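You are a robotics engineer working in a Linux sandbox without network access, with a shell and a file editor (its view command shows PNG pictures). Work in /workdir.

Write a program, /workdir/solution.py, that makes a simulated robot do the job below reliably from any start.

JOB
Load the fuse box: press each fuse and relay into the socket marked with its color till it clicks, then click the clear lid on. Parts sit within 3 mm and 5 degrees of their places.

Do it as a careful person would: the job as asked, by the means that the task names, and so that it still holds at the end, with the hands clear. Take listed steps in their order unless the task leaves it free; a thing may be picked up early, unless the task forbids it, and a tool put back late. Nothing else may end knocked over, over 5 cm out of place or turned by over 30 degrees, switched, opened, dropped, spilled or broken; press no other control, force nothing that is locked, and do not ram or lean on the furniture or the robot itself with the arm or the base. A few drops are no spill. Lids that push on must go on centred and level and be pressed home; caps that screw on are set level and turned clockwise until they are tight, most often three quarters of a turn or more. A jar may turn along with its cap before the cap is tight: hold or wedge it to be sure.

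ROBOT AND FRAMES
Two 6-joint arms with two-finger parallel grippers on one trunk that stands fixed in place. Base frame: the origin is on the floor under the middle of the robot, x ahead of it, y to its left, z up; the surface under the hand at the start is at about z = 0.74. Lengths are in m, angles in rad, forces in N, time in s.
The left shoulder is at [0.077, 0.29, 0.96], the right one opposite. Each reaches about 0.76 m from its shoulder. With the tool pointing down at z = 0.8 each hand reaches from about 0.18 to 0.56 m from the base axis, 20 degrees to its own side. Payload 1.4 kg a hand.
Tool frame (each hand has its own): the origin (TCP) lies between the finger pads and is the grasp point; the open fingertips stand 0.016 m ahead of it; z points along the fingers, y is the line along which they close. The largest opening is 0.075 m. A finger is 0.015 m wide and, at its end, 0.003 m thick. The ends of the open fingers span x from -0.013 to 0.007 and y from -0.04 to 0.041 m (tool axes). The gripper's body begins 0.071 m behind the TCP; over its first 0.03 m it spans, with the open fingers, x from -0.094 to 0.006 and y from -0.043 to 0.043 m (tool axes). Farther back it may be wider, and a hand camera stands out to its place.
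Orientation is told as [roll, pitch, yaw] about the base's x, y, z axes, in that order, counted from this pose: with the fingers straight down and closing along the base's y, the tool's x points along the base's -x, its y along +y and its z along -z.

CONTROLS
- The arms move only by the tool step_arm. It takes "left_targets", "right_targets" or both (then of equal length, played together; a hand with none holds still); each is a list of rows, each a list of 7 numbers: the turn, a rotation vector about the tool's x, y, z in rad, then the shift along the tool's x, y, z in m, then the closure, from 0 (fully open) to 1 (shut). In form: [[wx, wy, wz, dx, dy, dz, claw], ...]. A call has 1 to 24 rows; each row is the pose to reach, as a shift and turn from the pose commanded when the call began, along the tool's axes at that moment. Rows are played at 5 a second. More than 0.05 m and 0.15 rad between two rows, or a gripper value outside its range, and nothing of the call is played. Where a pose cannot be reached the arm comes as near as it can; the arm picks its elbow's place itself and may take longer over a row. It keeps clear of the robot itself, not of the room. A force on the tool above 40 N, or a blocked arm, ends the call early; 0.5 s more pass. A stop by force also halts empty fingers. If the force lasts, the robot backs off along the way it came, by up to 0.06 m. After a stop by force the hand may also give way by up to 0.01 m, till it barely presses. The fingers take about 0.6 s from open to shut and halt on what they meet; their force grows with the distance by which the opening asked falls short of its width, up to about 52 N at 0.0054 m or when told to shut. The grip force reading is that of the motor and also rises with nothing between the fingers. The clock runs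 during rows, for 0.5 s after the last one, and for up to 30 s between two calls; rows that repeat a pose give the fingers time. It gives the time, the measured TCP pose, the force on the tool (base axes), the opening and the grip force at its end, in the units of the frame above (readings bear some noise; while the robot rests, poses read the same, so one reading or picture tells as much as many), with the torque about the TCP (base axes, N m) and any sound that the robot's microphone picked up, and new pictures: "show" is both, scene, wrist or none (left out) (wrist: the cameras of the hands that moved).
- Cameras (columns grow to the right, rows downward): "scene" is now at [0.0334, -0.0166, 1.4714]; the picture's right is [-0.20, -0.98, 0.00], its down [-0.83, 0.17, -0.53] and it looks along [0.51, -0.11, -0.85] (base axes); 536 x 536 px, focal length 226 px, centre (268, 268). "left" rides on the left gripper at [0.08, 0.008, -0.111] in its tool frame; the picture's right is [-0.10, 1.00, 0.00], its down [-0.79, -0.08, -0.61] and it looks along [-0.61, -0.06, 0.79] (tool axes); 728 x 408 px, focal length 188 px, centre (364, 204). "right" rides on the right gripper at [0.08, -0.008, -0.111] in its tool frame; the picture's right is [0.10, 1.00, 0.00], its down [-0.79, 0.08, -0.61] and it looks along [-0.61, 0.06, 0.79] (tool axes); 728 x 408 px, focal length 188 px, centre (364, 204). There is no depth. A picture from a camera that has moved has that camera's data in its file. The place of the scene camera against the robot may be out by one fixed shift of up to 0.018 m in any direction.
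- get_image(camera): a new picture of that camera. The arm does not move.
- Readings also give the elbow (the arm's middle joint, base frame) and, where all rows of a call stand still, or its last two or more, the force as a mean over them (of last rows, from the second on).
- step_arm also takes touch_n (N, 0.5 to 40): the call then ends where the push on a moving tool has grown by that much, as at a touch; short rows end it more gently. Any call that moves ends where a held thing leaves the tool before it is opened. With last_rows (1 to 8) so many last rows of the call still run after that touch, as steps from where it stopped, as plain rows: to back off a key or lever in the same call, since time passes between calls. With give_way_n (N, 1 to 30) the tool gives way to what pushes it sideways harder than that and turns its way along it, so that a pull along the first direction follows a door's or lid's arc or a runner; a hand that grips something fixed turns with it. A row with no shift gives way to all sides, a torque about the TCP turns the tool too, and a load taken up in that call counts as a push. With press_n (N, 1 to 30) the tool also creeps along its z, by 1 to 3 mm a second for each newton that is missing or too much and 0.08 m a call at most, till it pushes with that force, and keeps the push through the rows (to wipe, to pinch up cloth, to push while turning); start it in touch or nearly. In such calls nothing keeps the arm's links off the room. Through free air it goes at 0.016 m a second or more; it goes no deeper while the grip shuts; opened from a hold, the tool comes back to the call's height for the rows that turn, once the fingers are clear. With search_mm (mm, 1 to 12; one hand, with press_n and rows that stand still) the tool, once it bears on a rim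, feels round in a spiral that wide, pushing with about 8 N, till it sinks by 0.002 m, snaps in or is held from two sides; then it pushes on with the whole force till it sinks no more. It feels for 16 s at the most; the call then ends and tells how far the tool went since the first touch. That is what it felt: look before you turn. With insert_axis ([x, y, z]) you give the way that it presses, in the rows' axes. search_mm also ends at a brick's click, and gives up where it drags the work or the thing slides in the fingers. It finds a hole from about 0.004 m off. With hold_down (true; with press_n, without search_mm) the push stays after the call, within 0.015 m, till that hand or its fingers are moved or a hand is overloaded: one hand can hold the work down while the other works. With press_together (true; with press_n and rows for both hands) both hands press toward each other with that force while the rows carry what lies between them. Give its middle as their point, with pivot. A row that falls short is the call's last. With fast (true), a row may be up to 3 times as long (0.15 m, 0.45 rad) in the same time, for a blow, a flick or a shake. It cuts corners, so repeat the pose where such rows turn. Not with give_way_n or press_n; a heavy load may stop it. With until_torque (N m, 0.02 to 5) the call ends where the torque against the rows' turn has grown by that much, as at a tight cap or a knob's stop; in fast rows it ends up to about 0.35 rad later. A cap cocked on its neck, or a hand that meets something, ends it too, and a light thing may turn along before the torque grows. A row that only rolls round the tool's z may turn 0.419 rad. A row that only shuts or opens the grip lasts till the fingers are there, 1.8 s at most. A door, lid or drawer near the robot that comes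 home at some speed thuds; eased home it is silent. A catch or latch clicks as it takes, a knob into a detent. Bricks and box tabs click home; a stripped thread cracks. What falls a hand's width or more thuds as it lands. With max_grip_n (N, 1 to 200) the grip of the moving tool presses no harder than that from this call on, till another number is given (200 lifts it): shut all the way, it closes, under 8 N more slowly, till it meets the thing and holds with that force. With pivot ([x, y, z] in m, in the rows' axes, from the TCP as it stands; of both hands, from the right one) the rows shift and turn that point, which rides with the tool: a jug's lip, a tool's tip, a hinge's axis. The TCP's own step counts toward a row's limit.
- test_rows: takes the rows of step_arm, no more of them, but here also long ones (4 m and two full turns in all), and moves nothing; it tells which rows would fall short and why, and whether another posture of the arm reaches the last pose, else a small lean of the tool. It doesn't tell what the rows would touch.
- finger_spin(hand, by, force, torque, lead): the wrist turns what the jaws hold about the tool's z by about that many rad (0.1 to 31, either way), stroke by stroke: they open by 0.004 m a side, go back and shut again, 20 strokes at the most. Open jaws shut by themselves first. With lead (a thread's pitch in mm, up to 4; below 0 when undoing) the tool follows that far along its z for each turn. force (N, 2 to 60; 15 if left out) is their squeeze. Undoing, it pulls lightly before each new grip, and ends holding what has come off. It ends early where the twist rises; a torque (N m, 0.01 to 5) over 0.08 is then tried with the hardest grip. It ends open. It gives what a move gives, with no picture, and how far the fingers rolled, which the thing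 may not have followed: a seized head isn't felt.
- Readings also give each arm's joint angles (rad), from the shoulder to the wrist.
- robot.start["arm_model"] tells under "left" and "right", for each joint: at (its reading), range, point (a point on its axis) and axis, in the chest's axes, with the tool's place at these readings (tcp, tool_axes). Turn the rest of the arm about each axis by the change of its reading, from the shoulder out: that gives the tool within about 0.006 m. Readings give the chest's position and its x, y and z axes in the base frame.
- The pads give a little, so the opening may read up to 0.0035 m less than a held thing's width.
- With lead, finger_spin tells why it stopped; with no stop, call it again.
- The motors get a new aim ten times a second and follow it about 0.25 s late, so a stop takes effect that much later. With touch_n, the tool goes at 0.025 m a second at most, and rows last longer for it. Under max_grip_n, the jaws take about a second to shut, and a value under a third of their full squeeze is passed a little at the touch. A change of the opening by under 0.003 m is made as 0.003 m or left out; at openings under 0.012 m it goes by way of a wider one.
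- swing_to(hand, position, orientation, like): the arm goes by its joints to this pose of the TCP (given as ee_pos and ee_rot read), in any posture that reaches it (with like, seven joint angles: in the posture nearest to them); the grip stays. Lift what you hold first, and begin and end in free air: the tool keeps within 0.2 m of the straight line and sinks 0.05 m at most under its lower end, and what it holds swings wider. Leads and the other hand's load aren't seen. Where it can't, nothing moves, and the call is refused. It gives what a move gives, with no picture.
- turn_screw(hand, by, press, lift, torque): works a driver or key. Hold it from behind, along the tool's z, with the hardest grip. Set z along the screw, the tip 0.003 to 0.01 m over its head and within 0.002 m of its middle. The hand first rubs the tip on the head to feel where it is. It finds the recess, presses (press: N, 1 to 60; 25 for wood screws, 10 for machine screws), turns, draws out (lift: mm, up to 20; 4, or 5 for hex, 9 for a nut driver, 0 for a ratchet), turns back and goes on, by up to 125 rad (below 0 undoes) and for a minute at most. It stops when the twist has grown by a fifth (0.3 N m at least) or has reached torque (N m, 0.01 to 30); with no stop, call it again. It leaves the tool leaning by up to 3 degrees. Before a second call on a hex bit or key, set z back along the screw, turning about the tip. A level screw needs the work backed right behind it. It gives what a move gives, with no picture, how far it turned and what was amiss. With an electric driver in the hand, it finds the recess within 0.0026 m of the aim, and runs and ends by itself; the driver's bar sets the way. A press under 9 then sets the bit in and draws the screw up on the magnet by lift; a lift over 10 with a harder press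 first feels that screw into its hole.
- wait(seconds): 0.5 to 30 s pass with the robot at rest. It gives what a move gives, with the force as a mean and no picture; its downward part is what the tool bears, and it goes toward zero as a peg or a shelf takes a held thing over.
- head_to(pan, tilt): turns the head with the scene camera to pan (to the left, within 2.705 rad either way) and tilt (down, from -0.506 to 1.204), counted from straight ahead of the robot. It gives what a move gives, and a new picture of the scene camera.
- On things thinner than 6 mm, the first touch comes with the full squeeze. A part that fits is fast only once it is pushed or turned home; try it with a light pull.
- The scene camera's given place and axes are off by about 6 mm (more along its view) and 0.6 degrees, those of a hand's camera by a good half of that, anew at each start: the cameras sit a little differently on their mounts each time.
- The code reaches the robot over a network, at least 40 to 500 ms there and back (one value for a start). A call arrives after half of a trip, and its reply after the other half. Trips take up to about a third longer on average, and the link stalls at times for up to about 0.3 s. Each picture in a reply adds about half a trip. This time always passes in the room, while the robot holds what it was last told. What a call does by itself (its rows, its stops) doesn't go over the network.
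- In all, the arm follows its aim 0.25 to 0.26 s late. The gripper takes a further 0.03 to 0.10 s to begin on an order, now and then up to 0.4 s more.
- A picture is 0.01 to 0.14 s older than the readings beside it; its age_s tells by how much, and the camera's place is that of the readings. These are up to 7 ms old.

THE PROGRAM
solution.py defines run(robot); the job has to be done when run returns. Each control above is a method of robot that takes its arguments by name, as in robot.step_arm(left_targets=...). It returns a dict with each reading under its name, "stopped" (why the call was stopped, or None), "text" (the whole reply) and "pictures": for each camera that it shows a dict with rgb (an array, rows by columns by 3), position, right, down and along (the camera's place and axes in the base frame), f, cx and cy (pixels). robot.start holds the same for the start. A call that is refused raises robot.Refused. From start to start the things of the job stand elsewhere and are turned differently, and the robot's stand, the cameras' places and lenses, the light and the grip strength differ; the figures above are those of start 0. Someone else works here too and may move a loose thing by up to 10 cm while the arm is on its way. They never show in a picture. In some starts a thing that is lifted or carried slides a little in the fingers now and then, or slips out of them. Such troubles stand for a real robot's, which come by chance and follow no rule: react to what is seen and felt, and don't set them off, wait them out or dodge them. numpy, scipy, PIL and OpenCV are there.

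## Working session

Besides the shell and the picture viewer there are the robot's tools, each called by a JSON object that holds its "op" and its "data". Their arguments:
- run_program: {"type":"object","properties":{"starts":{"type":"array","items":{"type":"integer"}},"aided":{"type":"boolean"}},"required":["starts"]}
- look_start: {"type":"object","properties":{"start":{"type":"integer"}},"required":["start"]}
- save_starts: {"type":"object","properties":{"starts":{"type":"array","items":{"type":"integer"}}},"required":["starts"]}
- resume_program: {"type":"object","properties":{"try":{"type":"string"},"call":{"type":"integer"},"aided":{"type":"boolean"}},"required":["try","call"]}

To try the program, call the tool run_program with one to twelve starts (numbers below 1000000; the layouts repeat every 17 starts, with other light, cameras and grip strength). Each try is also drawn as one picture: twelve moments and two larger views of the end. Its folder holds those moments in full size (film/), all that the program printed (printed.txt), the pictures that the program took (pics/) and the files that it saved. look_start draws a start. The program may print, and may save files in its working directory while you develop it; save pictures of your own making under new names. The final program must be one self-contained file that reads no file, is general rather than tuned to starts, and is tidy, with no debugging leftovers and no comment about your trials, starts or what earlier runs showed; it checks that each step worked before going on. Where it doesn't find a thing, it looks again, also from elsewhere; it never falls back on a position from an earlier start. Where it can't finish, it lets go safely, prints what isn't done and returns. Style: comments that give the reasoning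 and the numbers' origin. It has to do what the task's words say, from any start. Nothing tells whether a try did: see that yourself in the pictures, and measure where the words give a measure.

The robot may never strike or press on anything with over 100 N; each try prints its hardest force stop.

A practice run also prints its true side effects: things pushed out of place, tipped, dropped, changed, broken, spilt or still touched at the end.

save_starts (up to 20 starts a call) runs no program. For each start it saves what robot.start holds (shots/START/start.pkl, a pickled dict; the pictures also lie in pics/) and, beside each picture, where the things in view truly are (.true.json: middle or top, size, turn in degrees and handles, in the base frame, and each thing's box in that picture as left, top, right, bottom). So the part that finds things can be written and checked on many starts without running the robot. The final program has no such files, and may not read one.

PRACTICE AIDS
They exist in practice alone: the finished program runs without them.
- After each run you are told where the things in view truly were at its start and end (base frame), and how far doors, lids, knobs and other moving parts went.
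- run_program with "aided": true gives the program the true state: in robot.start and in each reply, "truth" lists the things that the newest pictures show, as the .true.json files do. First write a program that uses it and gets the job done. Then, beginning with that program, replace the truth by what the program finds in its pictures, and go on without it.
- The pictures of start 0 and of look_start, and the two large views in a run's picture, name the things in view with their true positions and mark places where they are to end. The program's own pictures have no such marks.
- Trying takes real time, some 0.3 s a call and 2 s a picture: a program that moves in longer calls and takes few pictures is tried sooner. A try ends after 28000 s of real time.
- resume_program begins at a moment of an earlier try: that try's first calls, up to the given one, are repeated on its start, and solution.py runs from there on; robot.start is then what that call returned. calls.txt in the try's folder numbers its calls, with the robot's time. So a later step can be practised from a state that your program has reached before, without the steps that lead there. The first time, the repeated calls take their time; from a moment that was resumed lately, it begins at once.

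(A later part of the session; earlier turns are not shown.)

```bash
cd /workdir; cat src/30_pictures.py src/35_parts.py
```

```text
# ---------------------------------------------------------------- pictures

RANDOM = np.random.default_rng(0)


class View:
    """One hand-camera picture; `camera` is its pose in the bench frame.

    `hands` are the robot's own shapes that may hide things, with poses in the camera's frame.
    """

    def __init__(self, picture, side):
        self.rgb, self.side = np.ascontiguousarray(picture["rgb"], np.uint8), side
        self.focal, self.centre = picture["f"], np.array([picture["cx"], picture["cy"]])
        self.size = np.array(self.rgb.shape[1::-1])
        self.camera, self.hands, self.cast = np.eye(4), [], np.zeros(2)

    @property
    def smooth(self):
        return cv2.GaussianBlur(self.rgb, (0, 0), 0.6).astype(np.float32)

    def pixels(self, points):
        """Pixel places of points in the camera's frame."""
        return points[..., :2] / np.maximum(points[..., 2:], 1e-3) * self.focal + self.centre

    def project(self, points):
        return self.pixels((points - self.camera[:3, 3]) @ self.camera[:3, :3])

    def sees(self, points, things=(), grow=0.003):
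        """Whether bench points are in the picture and hidden by no hand and none of the things."""
        spot = self.project(points)
        seen = ((spot > 5) & (spot < self.size - 5)).all(1)
        hands = [(self.camera @ frame, solid) for frame, solid in self.hands]
        for items, margin in ((hands, grow), (things, -0.0015)):
            seen[seen] = entries(self.camera[:3, 3], points[seen], items, margin) > 1
        return seen


def sample(image, pixels):
    """Bilinear samples (..., channels) of a float image; pixel centres lie at halves."""
    flat = pixels.reshape(-1, 2).astype(np.float32) - 0.5
    padded = np.vstack([flat, np.zeros((1024 - len(flat) % 1024, 2), np.float32)]).reshape(-1, 1024, 2)
    values = cv2.remap(image, padded, None, cv2.INTER_LINEAR, borderMode=cv2.BORDER_REPLICATE)
    return values.reshape(padded.shape[0] * 1024, -1)[:len(flat)].reshape(pixels.shape[:-1] + (-1,))


def maximise(score, start, spread, first=2000, rounds=8, crowd=400, elite=12):
    """Random search: scatter round the start, then ever closer round the best tries.

    `spread` is a matrix whose rows are the standard steps; `score` rates a stack of tries.
    """
    best = np.atleast_2d(start)
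    for k in range(rounds):
        count, width = (first, 1.0) if k == 0 else (crowd, 0.45 * 0.68 ** (k - 1))
        steps = RANDOM.normal(size=(count, len(spread))) @ spread
        tries = np.vstack([best, best[RANDOM.integers(len(best), size=count)] + width * steps])
        values = np.concatenate([score(tries[i:i + 2000]) for i in range(0, len(tries), 2000)])
        best = tries[np.argsort(-values)[:max(2, elite - k)]]
    return best[0], values.max()


def edge_pixels(view, thing, edges):
    """Where edges show for a pose in the camera's frame, with directions along and inward."""
    spot = view.pixels(apply(thing, edges.points))
    along = unit(view.pixels(apply(thing, edges.points + 1e-4 * edges.along)) - spot)
    across = np.c_[-along[:, 1], along[:, 0]]
    inside = view.pixels(apply(thing, edges.points + 1e-4 * edges.inward)) - spot
    return spot, along, across * np.sign((inside * across).sum(1))[:, None]


def edge_strength(image, blur):
    """For each pixel, the squared slope of the log colours along x, mixed, and along y."""
    logs = np.log(cv2.GaussianBlur(image, (0, 0), blur) + 20)
    dx, dy = (cv2.Sobel(logs, -1, *order, scale=blur / 8) for order in ((1, 0), (0, 1)))
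    return np.dstack([(dx * dx).sum(2), 2 * (dx * dy).sum(2), (dy * dy).sum(2)])


def align_edges(shown, covariance):
    """The change of a thing's pose, within its uncertainty, that lays the most edges on edges of the pictures.

    `shown` lists (view, edge strength, the thing's pose in that camera's frame, edges).
    """
    spread, facings = np.linalg.cholesky(covariance).T, []
    for view, _, thing, edges in shown:
        x, y = edge_pixels(view, thing, edges)[2].T
        facings.append(np.c_[x * x, x * y, y * y].astype(np.float32))

    def score(steps):
        changes = untwist(steps @ spread)
        slopes = np.hstack([(sample(strength, view.pixels(apply(thing @ changes, edges.points))) * facing).sum(-1)
                            for (view, strength, thing, edges), facing in zip(shown, facings)])
        return np.tanh(np.sqrt(np.maximum(slopes, 0)) / 0.25).mean(1) - 0.002 * (steps ** 2).sum(1)

    return untwist(maximise(score, np.zeros(6), 1.3 * np.eye(6), first=2000, crowd=200)[0] @ spread)


def measure_edges(view, image, thing, edges, reach):
    """Look for each edge within `reach` pixels of where a pose (in the camera's frame) puts it.

    Returns the offsets found (pixels, inward), their change with the pose's twist, and which
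    edges showed clearly.
    """
    points = apply(thing, edges.points)
    spot, along, across = edge_pixels(view, thing, edges)
    steps = np.arange(-reach - 1.5, reach + 1.51, 0.25)
    lines = spot[:, None] + steps[:, None] * across[:, None]
    profile = (sample(image, lines + 0.6 * along[:, None]) + sample(image, lines - 0.6 * along[:, None])) / 2
    # A step that only darkens the background is most likely a shadow, so it counts less.
    outer, inner = profile[:, :5].mean(1), profile[:, -5:].mean(1)
    step = inner - outer
    step -= 0.6 * (step * unit(outer)).sum(1, keepdims=True) * unit(outer)
    step = np.where(edges.contrast.any(1, keepdims=True), edges.contrast, step)
    slope = 4 * ndimage.gaussian_filter1d((profile * unit(step)[:, None]).sum(-1), 2, axis=1, order=1)
    peaks = (slope[:, 1:-1] >= slope[:, :-2]) & (slope[:, 1:-1] > slope[:, 2:])
    k = 1 + (peaks * slope[:, 1:-1] * np.exp(-0.5 * (steps[1:-1] / reach) ** 2)).argmax(1)
    before, top, after = (slope[np.arange(len(k)), k + d] for d in (-1, 0, 1))
    offset = steps[k] + 0.125 * (before - after) / np.minimum(before - 2 * top + after, -1e-6)
    clear = (top > 4) & (np.abs(offset) < reach)
    push = np.c_[across, -(across * points[:, :2]).sum(1) / points[:, 2]] * view.focal / points[:, 2:]
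    push = push @ thing[:3, :3]
    return offset, np.c_[np.cross(edges.points, push), push], clear


def edge_system(offset, slope, clear, reach, noise):
    """Boil edge offsets down to six unit-noise equations (rows, misfit) for the pose's twist.

    Blur and glare may fatten or thin a whole outline by some 0.3 pixels. That must not be
    taken for a change of distance, so it is an unknown of its own, and is eliminated.
    """
    weight = clear / (1 + (offset / (0.35 * reach)) ** 2) / noise
    system = np.c_[np.ones(len(offset)), slope, offset] * weight[:, None]
    root = np.linalg.qr(np.vstack([system, np.diag([1 / 0.3] + [1e-6] * 7)]), mode="r")
    return root[1:7, 1:7], root[1:7, 7]


def find_panel(view, image, panel, covariance, things):
    """The panel's pose in the camera's frame, sought within the given uncertainty; or None."""
    vague = np.sqrt(covariance[3:, 3:].trace()) > 0.04
    seen = view.sees(apply(view.camera @ panel, PANEL_SPOTS), things) | vague
    if seen.sum() < 40:
        return None
    # Logarithms turn shadows into offsets, which the local mean brightness then takes out.
    logs = np.log(cv2.GaussianBlur(image, (0, 0), 1.2) + 15)
    bright = logs.mean(2)
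    logs -= (bright + cv2.GaussianBlur(bright, (0, 0), 8))[..., None] / 2
    wanted = np.log(PANEL_SPOT_COLOURS[seen] + 15).astype(np.float32)
    wanted -= wanted.mean(1, keepdims=True) / 2
    wanted -= wanted.mean(0)

    def correlation(twists):
        colours = sample(logs, view.pixels(apply(panel @ untwist(twists), PANEL_SPOTS[seen])))
        colours -= colours.mean(1, keepdims=True)
        return (colours * wanted).sum((1, 2)) / (np.linalg.norm(colours, axis=(1, 2)) + 0.5)

    spread = np.linalg.cholesky(1.5 * covariance + np.diag([0.005] * 3 + [0.0015] * 3) ** 2).T
    best, _ = maximise(correlation, np.zeros(6), spread, first=60000 if vague else 1500, crowd=200)
    if vague:
        best, _ = maximise(correlation, best, np.diag([0.07] * 3 + [0.006] * 3), first=3000)
    edges = PANEL_EDGES[view.sees(apply(view.camera @ panel, PANEL_EDGES.points), things) | vague]
    panel = panel @ untwist(best)
    for reach in (3.0, 2.5, 2.0, 1.5, 1.5):
        offset, slope, clear = measure_edges(view, image, panel, edges, reach)
        rows, misfit = edge_system(offset, slope, clear, reach, 0.7)
        damped = np.vstack([rows, np.linalg.inv(spread).T])
        panel = panel @ untwist(np.linalg.lstsq(damped, np.r_[misfit, np.zeros(6)], rcond=None)[0])
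    return panel if np.mean(clear & (np.abs(offset) < 0.8)) > 0.6 else None
# ---------------------------------------------------------------- finding the parts

SPOT_STEP = 0.005


def chroma(rgb):
    """Two log colour ratios, which shade and shadow leave nearly alone."""
    red, green, blue = np.moveaxis(np.log(np.asarray(rgb, np.float32) + 12), -1, 0)
    return np.stack([red - green, blue - (red + green) / 2], -1)


def backdrops():
    """Where colours other than the mat's belong. The stops round the panel are brown."""
    marks = [(corners((-52, -35.4), (y - 12, y + 12), (-1, 0)), colour) for y, colour in zip(FUSE_ROWS, FUSE_COLOURS.values())]
    marks += [(corners((2.7, 50.4), (y - 18, y + 18), (-1, 0)), colour) for y, colour in zip(RELAY_ROWS, RELAY_COLOURS.values())]
    return [([(np.eye(4), Solid(piece, step=999))], colour) for piece, colour in marks + [
        (corners(*HOLDER), SURFACE_COLOURS["holder"]), (LEAFLET.points, PANEL_GREY),
        (corners((-79, 79), (-155, 155), (BOARD_Z, -34)), FUSE_COLOURS["brown"]),
        (corners((-68, 68), (-142, 142), (BOARD_Z, 0)), PANEL_GREY),
        (corners(*NAME_PLATE, (BOARD_Z - 1, BOARD_Z)), PANEL_GREY)]]


BACKDROPS, BOARD_ONLY = backdrops(), [(np.eye(4), Solid(corners(*BOARD), step=999))]


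def colour_evidence(view, points):
    """How much the pixels at which bench points show speak for (+1) or against (-1) each part, and for bare "metal"."""
    rgb = sample(view.smooth, view.project(points))
    seen, eye = chroma(rgb) - view.cast.astype(np.float32), view.camera[:3, 3]
    # Surfaces keep their chroma to about 0.035; grain adds to that in the dark, clipping in the glare.
    glare = np.clip((rgb.max(1) - 200) / 45, 0, 1)
    spread = (0.035 + (0.07 + 0.15 * glare ** 4) * norm(seen)) ** 2 + (2.5 / (rgb.mean(-1) + 5)) ** 2

    def likeness(colour, palest, deepest):
        full = chroma(colour)
        depth = np.clip(seen @ full / (full @ full + 1e-6), palest, deepest)
        return (1 + ((seen - depth[:, None] * full) ** 2).sum(1) / spread / 6) ** -3

    board, plain = np.isfinite(entries(eye, points, BOARD_ONLY, 0.001)), rgb.max(1) < 250
    backdrop = np.maximum(likeness(SURFACE_COLOURS["mat"], 0.8, 1.2), board * likeness(SURFACE_COLOURS["board"], 0.7, 1.3))
    for things, colour in BACKDROPS + [([(view.camera @ frame, solid) for frame, solid in view.hands], PANEL_GREY)]:
        there = np.isfinite(entries(eye, points, things, 0.002))
        if there.any():
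            backdrop, plain = np.maximum(backdrop, there * likeness(colour, 0.7, 1.3)), plain & ~there
    # Gloss and print make a part look paler than it is, and shade makes colourless things look warm.
    likes = {name: likeness(colour, 0.6 - 0.2 * glare, 1.4) for name, colour in (FUSE_COLOURS | RELAY_COLOURS).items()}
    likes["brown"] *= 1 - glare
    colourless, evidence = likeness(SURFACE_COLOURS["holder"], -0.1, 0.25), {}
    del likes["white"], likes["horn"]
    for name, own in (likes | {"metal": colourless}).items():
        rival = np.max([backdrop] + [like for like in likes.values() if like is not own], 0)
        evidence[name] = (own - rival) / (own + rival + 0.01)
        if name in likes:
            evidence[name] -= 0.5 * colourless / (colourless + own + rival + 0.01) + 0.01 / (own + rival + colourless + 0.01)
    evidence["metal"] -= 0.01 / (colourless + rival + 0.01)
    evidence["white"] = np.minimum(evidence["metal"], (rgb.max(1) - 70) / 70)
    evidence["horn"] = np.minimum(evidence["metal"], 1 - 1.3 * glare)
    # The lid turns the mat or the board under it bluer by 0.1 to 0.2.
    bare = np.where(board, chroma(SURFACE_COLOURS["board"])[1], chroma(SURFACE_COLOURS["mat"])[1])
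    evidence["clear"] = np.where(plain, np.tanh((seen[:, 1] - bare - 0.06) / 0.04), -0.3)
    return evidence


def sharpness(view, spots):
    """Pixels for each mm of table at the spots, 0 where they are hidden."""
    middle = view.project(spots)
    dx, dy = (view.project(spots + step) - middle for step in np.eye(3)[:2] * MM)
    scale = np.sqrt(np.abs(dx[:, 0] * dy[:, 1] - dx[:, 1] * dy[:, 0]))
    slant = unit(view.camera[:3, 3] - spots)[:, 2]
    return scale * (slant > 0.45) * view.sees(spots, [(np.eye(4), FIXTURES), (np.eye(4), LEAFLET)])


def ring(polygon, count):
    """Homogeneous points round a polygon, so many to each side."""
    polygon = np.c_[polygon, np.ones(len(polygon))]
    return np.linspace(polygon, np.roll(polygon, -1, 0), count, endpoint=False, axis=1).reshape(-1, 4)


class Sighting:
    """A picture's surroundings of a part, redrawn as if the camera had looked straight at it."""

    SIZE = 96
    # The outline of a box that is seen from its (+, +, +) side.
    RING = ring([(1, 1, -1), (-1, 1, -1), (-1, 1, 1), (-1, -1, 1), (1, -1, 1), (1, -1, -1)], 6)

    def __init__(self, view, part, rough, things):
        self.part, self.eye, centre, square = part, view.camera[:3, 3], rough[:3, 3], (self.SIZE, self.SIZE)
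        ahead, distance, step = unit(centre - self.eye), norm(centre - self.eye), 0.8 * MM
        right = unit(np.cross(view.camera[:3, 1], ahead))
        axes, focal = np.c_[right, np.cross(ahead, right), ahead], distance / step
        self.lens = np.array([[focal, 0, self.SIZE / 2], [0, focal, self.SIZE / 2], [0, 0, 1]]) @ inv(pose(axes, self.eye))[:3]
        v, u = grid(*[np.arange(self.SIZE) + 0.5 - self.SIZE / 2] * 2)
        rays = np.c_[u * step, v * step, 0 * u + distance] @ axes.T
        # A pixel tells nothing if something lies in front of where the part would be.
        level = np.where(rays[:, 2] * ahead[2] > 0, ahead[2] * distance / (rays[:, 2] + 1e-12), 1)
        depth = np.minimum(np.clip(level, 1 - 35 * step / distance, 1), entries(self.eye, self.eye + rays, [(rough, part.body)]))
        points = self.eye + rays * depth[:, None]
        self.seen = view.sees(points, things, 0.0007).reshape(square)
        self.rgb = sample(view.smooth, view.project(points)).reshape(*square, 3)
        evidence = colour_evidence(view, points)
        self.own, self.metal = ((evidence[name].reshape(square) * self.seen).astype(np.float32) for name in (part.name, "metal"))
        # A part's colour ends at its outline, so a wide patch of that colour counts for half.
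        patch = self.own - 0.5 * np.maximum(cv2.GaussianBlur(self.own, (0, 0), 12), 0)
        edges = edge_strength(self.rgb, 1.2)
        self.slope = np.sqrt(edges[..., 0] + edges[..., 2])
        ridges = edges * (self.seen / (ndimage.maximum_filter(self.slope, 5) ** 2 + 0.1 ** 2))[..., None]
        self.layers, self.blade_layers = (np.dstack([np.cumsum(layer, 1) - layer / 2, ridges]).astype(np.float32)
                                          for layer in (patch, np.maximum(self.metal, 0)))
        self.step, self.blades = step, np.array([ring((pin[[4, 0, 1, 5]] + pin[[6, 2, 3, 7]]) / 2, 3) for pin in part.pins])
        self.weight = min(view.focal * MM / ((centre - self.eye) @ view.camera[:3, 2]), 1.5) ** 1.5

    def pixels(self, points):
        spot = points @ self.lens[:, :3].T + self.lens[:, 3]
        return spot[..., :2] / spot[..., 2:]

    def rate(self, poses, nudges=np.zeros(2), blades=False):
        """Colour evidence inside the outlines of the body and the blades, plus the edges on them.

        A relay's blades count only if asked for, as they would tie the fit to one of its lookalikes.
        """
        signs = np.where(np.einsum("nji,nj->ni", poses[:, :3, :3], self.eye - poses[:, :3, 3]) < 0, -1, 1)
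        lenses, part = self.lens @ poses, self.part
        core = lenses * np.c_[signs * (part.half - part.rounding), np.ones(len(poses))][:, None]
        total = self.enclosed(self.layers, core, self.RING[None], -signs.prod(1), nudges, part.rounding / self.step)
        if part.kind == "fuse" or blades:
            total = total + 0.5 * self.enclosed(self.blade_layers, lenses, self.blades, -signs[:, 1], nudges, 0)
        return self.weight * total

    @staticmethod
    def enclosed(layers, lenses, rings, sense, nudges, margin):
        """The first layer holds running sums, so a walk round a ring sums what is inside (Green's theorem)."""
        spots = (lenses.reshape(-1, 4) @ rings.reshape(-1, 4).T).reshape(len(lenses), 3, len(rings), -1).astype(np.float32)
        spots, sense = np.moveaxis(spots[:, :2] / spots[:, 2:], 1, -1), sense[:, None, None]
        if margin:
            along = unit(np.roll(spots, -1, 2) - spots)
            before = np.roll(along, 1, 2)
            mitre = (along + before) / np.maximum(1 + (along * before).sum(-1, keepdims=True), 1)
            spots = spots + margin * sense[..., None] * mitre[..., ::-1] * [1, -1]
        step = np.roll(spots, -1, 2) - spots
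        values, (du, dv) = sample(layers, spots + step / 2 + nudges[..., None, None, :]), np.moveaxis(step, -1, 0)
        ridge = (values[..., 1] * dv * dv - values[..., 2] * du * dv + values[..., 3] * du * du) / (np.hypot(du, dv) + 1e-6)
        return (4 * ridge + sense * values[..., 0] * dv).sum((1, 2))

    def learn(self, poses):
        """Go by the colours that this very picture has inside and outside the outlines at some likely poses.

        In a hand's shade a part takes on the tint of its surroundings, so its known colour says little.
        """
        inside = np.mean([self.covered(box) for box in apply(poses, self.part.body.box)], 0)
        traits = np.dstack([chroma(self.rgb) / 0.06, np.log(self.rgb.mean(2) + 12) / 0.1, *np.indices(inside.shape) / 12])
        known = self.seen & (np.indices(inside.shape) % 3 == 0).all(0)
        likes = []
        for zone in (inside > 0.93, inside < 0.03):
            apart = cdist(traits.reshape(-1, 5), traits[known & zone], "sqeuclidean")
            likes.append(((1 + apart / 6) ** -4).sum(1).reshape(inside.shape))
        evidence = self.seen * (likes[0] - likes[1]) / (likes[0] + likes[1] + 0.2)
        evidence = 0.6 * evidence + 0.4 * self.own * (self.part.name != "horn")
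        self.layers[..., 0] = np.cumsum(evidence, 1) - evidence / 2

    def recentre(self, at, pixels):
        """Allow for an error of the camera's pose: shift the picture by about that many pixels to fit."""
        nudges = np.stack(grid(*[np.linspace(-2, 2, 17)] * 2), -1)
        best = nudges[np.argmax(self.rate(at[None], nudges * pixels) - 15 * self.weight * norm(nudges) ** 2)]
        self.lens[:2] += np.outer(best * pixels, self.lens[2])

    def covered(self, points):
        mask = np.zeros(self.seen.shape, np.uint8)
        cv2.fillConvexPoly(mask, cv2.convexHull((16 * self.pixels(points) - 8).astype(np.int32)), 1, shift=4)
        return mask > 0

    def worth(self, at):
        """About what `rate` gives for a clear picture of the part at this pose."""
        return self.weight * (self.covered(apply(at, self.part.body.box)) & self.seen).sum()

    def printed(self, at):
        """Evidence for the print where a pose puts it: small marks, lighter or darker than the rest of their face."""
        total, bright = 0.0, self.part.ink * np.log(self.rgb + 12).mean(2)
        ink = bright - ndimage.grey_opening(bright, 9)       # shadows are wider than 9 pixels, so they drop out
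        for zone, face in self.part.prints:
            middle = apply(at, zone).mean(0)
            inside, around = (self.covered(apply(at, points)) & self.seen for points in (zone, face))
            if unit(self.eye - middle) @ unit(middle - at[:3, 3]) > 0.3 and min(inside.sum(), (around & ~inside).sum()) > 15:
                total += inside.sum() * (np.clip((ink[inside].mean() - ink[around & ~inside].mean()) / 0.12, 0, 1) - 0.4)
        return self.weight * total

    def pinned(self, at):
        """Evidence for the pins where a pose puts them: colourless, with edges along their sides."""
        part, eye = self.part, apply(inv(at), self.eye[None])[0]
        body, marked = self.covered(apply(at, part.body.box)), np.zeros(self.seen.shape, bool)
        for pin in part.pins:
            marked |= self.covered(apply(at, pin))
        free = self.seen & ~ndimage.binary_dilation(body, iterations=2)
        if eye[2] < -part.half[2]:
            free |= self.seen & ndimage.binary_erosion(body, iterations=2)
        dv, du = np.gradient(cv2.GaussianBlur(marked.astype(np.float32), (0, 0), 0.7))
        ridge = (self.layers[..., 1] * du * du + self.layers[..., 2] * du * dv + self.layers[..., 3] * dv * dv) / (np.hypot(du, dv) + 1e-6)
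        signs = np.tanh(self.slope / 0.25) - 0.4 + np.where(body, 0, 0.4 * self.metal + 0.15)
        return self.weight * np.array([(signs * marked)[free].sum(), 4 * (ridge - 0.2 * np.hypot(du, dv))[free].sum()])

    def detail(self, at):
        return self.printed(at) + self.pinned(at).sum()


def best_views(place, size, views, things, most=6):
    """The pictures that show best what lies within some distance of a place."""
    probes = place + corners((-1, 0, 1), (-1, 0, 1), (0.4,)) * size / MM
    scales = np.array([view.sees(probes, things).mean() ** 2 / max(apply(inv(view.camera), probes)[4, 2], 0.1)
                       / norm(view.camera[:3, 3] - probes[4]) for view in views])
    return [views[i] for i in np.argsort(-scales)[:most] if scales[i] > 0.1 * scales.max()]


def sightings(part, rough, views, things):
    return [Sighting(view, part, rough, things) for view in best_views(rough[:3, 3], np.median(part.half), views, things)]


def best_pose(seen, start, spread, **options):
    """The best resting pose within a spread (turns about, then shifts along the bench's axes) and its rating."""
    worth, box = sum(one.worth(start) for one in seen), seen[0].part.body.box * 0.85

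    def placed(steps):
        moved = untwist(steps)
        return pose(moved[..., :3, :3] @ start[:3, :3], start[:3, 3] + moved[..., :3, 3])

    def score(steps):
        poses = placed(steps)
        points = apply(poses, box)
        lowest = (points[..., 2] - surface_height(points)).min(1) / MM
        # The body cannot sink into what it rests on, and it is seldom far above that.
        return sum(one.rate(poses) for one in seen) - worth * (0.06 * np.maximum(-lowest, 0) + 0.015 * np.maximum(lowest - 6, 0))

    steps, value = maximise(score, np.zeros(6), np.diag(spread), **options)
    return placed(steps), value


def lay(part, at):
    """A pose squared up and set down on the surface under it."""
    axis = np.abs(at[2, :3]).argmax()
    up = at[:3, axis] * np.sign(at[2, axis])
    level = untwist(np.r_[unit(np.cross(up, UP)) * np.arccos(min(up[2], 1)), 0, 0, 0]) @ pose(at[:3, :3])
    height = -part.tip[0, 2] if part.kind == "lid" else part.half[axis]
    return shift([*at[:2, 3], surface_height(at[None, :3, 3])[0] + height]) @ level


def fit_part(part, place, views, things, slack):
    """How a part lies at about this place: its pose, how well that fits (up to 1) and how sure its direction is.

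    `slack` is how far (pixels of a sighting) the pictures may disagree.
    """
    seen, size = sightings(part, shift(place), views, things), np.median(part.half)
    if not seen:
        return shift(place), 0.0, 0.0
    rests = {"fuse": [turn(0, np.pi / 2), turn(0, np.pi), turn(1, np.pi / 2)], "relay": [turn(0, np.pi / 2)]}
    tries = [best_pose(seen, lay(part, shift(place) @ rest), (0, 0, 2.5, size / 2, size / 2, 0), first=900, rounds=6, crowd=80, elite=7)
             for rest in rests[part.kind]]
    # A part may lean on an edge or on another part, but that has to fit clearly better.
    starts = [best_pose(seen, start, np.r_[0.25, 0.25, 0.2, [size / 4] * 3], first=700, rounds=5, crowd=120)
              for start, _ in sorted(tries, key=lambda item: -item[1])[:2]]
    start = max(starts, key=lambda item: item[1])[0]
    seen = sightings(part, start, views, things) or seen
    for one in seen:
        one.recentre(start, slack)
    free, free_value = best_pose(seen, start, np.r_[[0.1] * 3, [size / 8] * 3], first=300, crowd=120)
    flat, flat_value = best_pose(seen, lay(part, free), (0, 0, 0.1, size / 8, size / 8, 0), first=100, rounds=5, crowd=60, elite=5)
    worth = sum(one.worth(free) for one in seen) + 300
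    leaning = free_value - flat_value > 0.03 * worth
    at, lead = orient(part, free if leaning else flat, seen)
    return at, quality(at, seen) + min(0, max(free_value, flat_value) - sum(one.rate(at[None])[0] for one in seen)) / worth, lead


def fit_in_slot(part, slot, views, things, slack):
    """As `fit_part`, for a part that stands in a slot."""
    seen = sightings(part, slot, views, things)
    for one in seen:
        one.recentre(slot, slack)
    return slot, quality(slot, seen), np.inf


def quality(at, seen):
    """Near 1 for a part that shows clearly at this pose, below 0.3 where it is not."""
    return sum(one.rate(at[None])[0] + 3 * one.printed(at) for one in seen) / (sum(one.worth(at) for one in seen) + 300)


def locate(part, places, views, things, slack):
    """The best fit at any of the places, or in a slot of the holder near one."""
    fits = [(None, 0.0, 0.0)]
    if part.kind == "lid":
        return sorted(fits + [find_lid(part, place, views, things) for place in places], key=lambda fit: -fit[1])
    for place in places:
        slots = [shift([x * MM, y * MM, HOLDER_Z * MM + part.half[2]]) for x, y in HOLDER_SLOTS[part.kind]]
        slots = [slot for slot in slots if norm(slot[:2, 3] - place[:2]) < 0.012]
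        fits += [fit_in_slot(part, slot, views, things, slack) for slot in slots]
        # A brown fuse is seen so poorly on the brown holder that a free fit could go anywhere.
        if not slots or (part.name != "brown" and fits[-1][1] < 0.5):
            fits.append(fit_part(part, place, views, things, slack))
    fits = [fit for fit in fits if fit[0] is None or clearance(fit[0][None, :3, 3], things) > 0.001]
    return sorted(fits, key=lambda fit: -fit[1])


def orient(part, at, seen):
    """Of the poses that look alike, the one that shows pins and print where they are, and its lead."""
    options = at @ part.lookalikes
    scores = np.array([sum(one.detail(option) for one in seen) for option in options])
    tips = apply(options, part.tip)[:, 0]
    slots = np.array(HOLDER_SLOTS[part.kind] + [part.socket[:2, 3] / MM]) * MM
    slotted = (norm(tips[:, None, :2] - slots).min(1) < 0.005) & (np.abs(options[:, 0, 0]) > 0.9) & (options[:, 2, 2] > 0.9)
    scores += np.where(slotted, 150, -1e3 * (tips[:, 2] < surface_height(tips) - 0.006))
    best = scores.argmax()
    return options[best], scores[best] - scores[options[:, :3, 2] @ options[best, :3, 2] < 0.5].max(initial=-1e3)


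def candidates(parts, views, spots, things):
    """For each part, the few places among the spots at which its colour shows in most pictures."""
    sums, weights = np.zeros((len(parts), len(spots))), np.full(len(spots), 0.2)
    for view in views:
        weight = np.minimum(sharpness(view, spots), 1) ** 2
        near = np.flatnonzero(weight > 0.05)
        near = near[view.sees(spots[near], things)]
        if len(near):
            evidence = colour_evidence(view, spots[near])
            sums[:, near] += weight[near] * (np.array([evidence[part.name] for part in parts]) + 1) / 2
            weights[near] += weight[near]
    places, cells = [], tuple(np.round((spots[:, :2] - spots[:, :2].min(0)) / SPOT_STEP).astype(int).T)
    for part, share in zip(parts, sums / weights):
        chart = np.zeros(np.max(cells, 1) + 1)
        chart[cells] = share
        share = ndimage.gaussian_filter(chart, 0.3 * np.median(part.solid.high - part.solid.low if part.kind == "lid" else 2 * part.half) / SPOT_STEP, mode="constant")[cells]
        slots = [norm(spots[:, :2] - np.array(slot) * MM).argmin() for slot in HOLDER_SLOTS[part.kind]]
        found = [i for i in slots if share[i] > 0.2 and surface_height(spots[None, i])[0] == HOLDER_Z * MM]
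        # The holder has the brown fuse's colour all over, and the panel with its foot plate that of grey and white parts.
        share[(surface_height(spots) == HOLDER_Z * MM) | within(spots[:, :2], (-0.085, -0.16), (0.085, 0.16))] *= 0.5
        enough = max(0.6 * share.max(), 0.1)
        for _ in range(3):
            share[(norm(spots[:, None, :2] - spots[found, :2]) < 2 * part.solid.high[:2].max()).any(1)] = 0
            found += [share.argmax()] if share.max() > enough else []
        places.append(spots[found])
    return places
```

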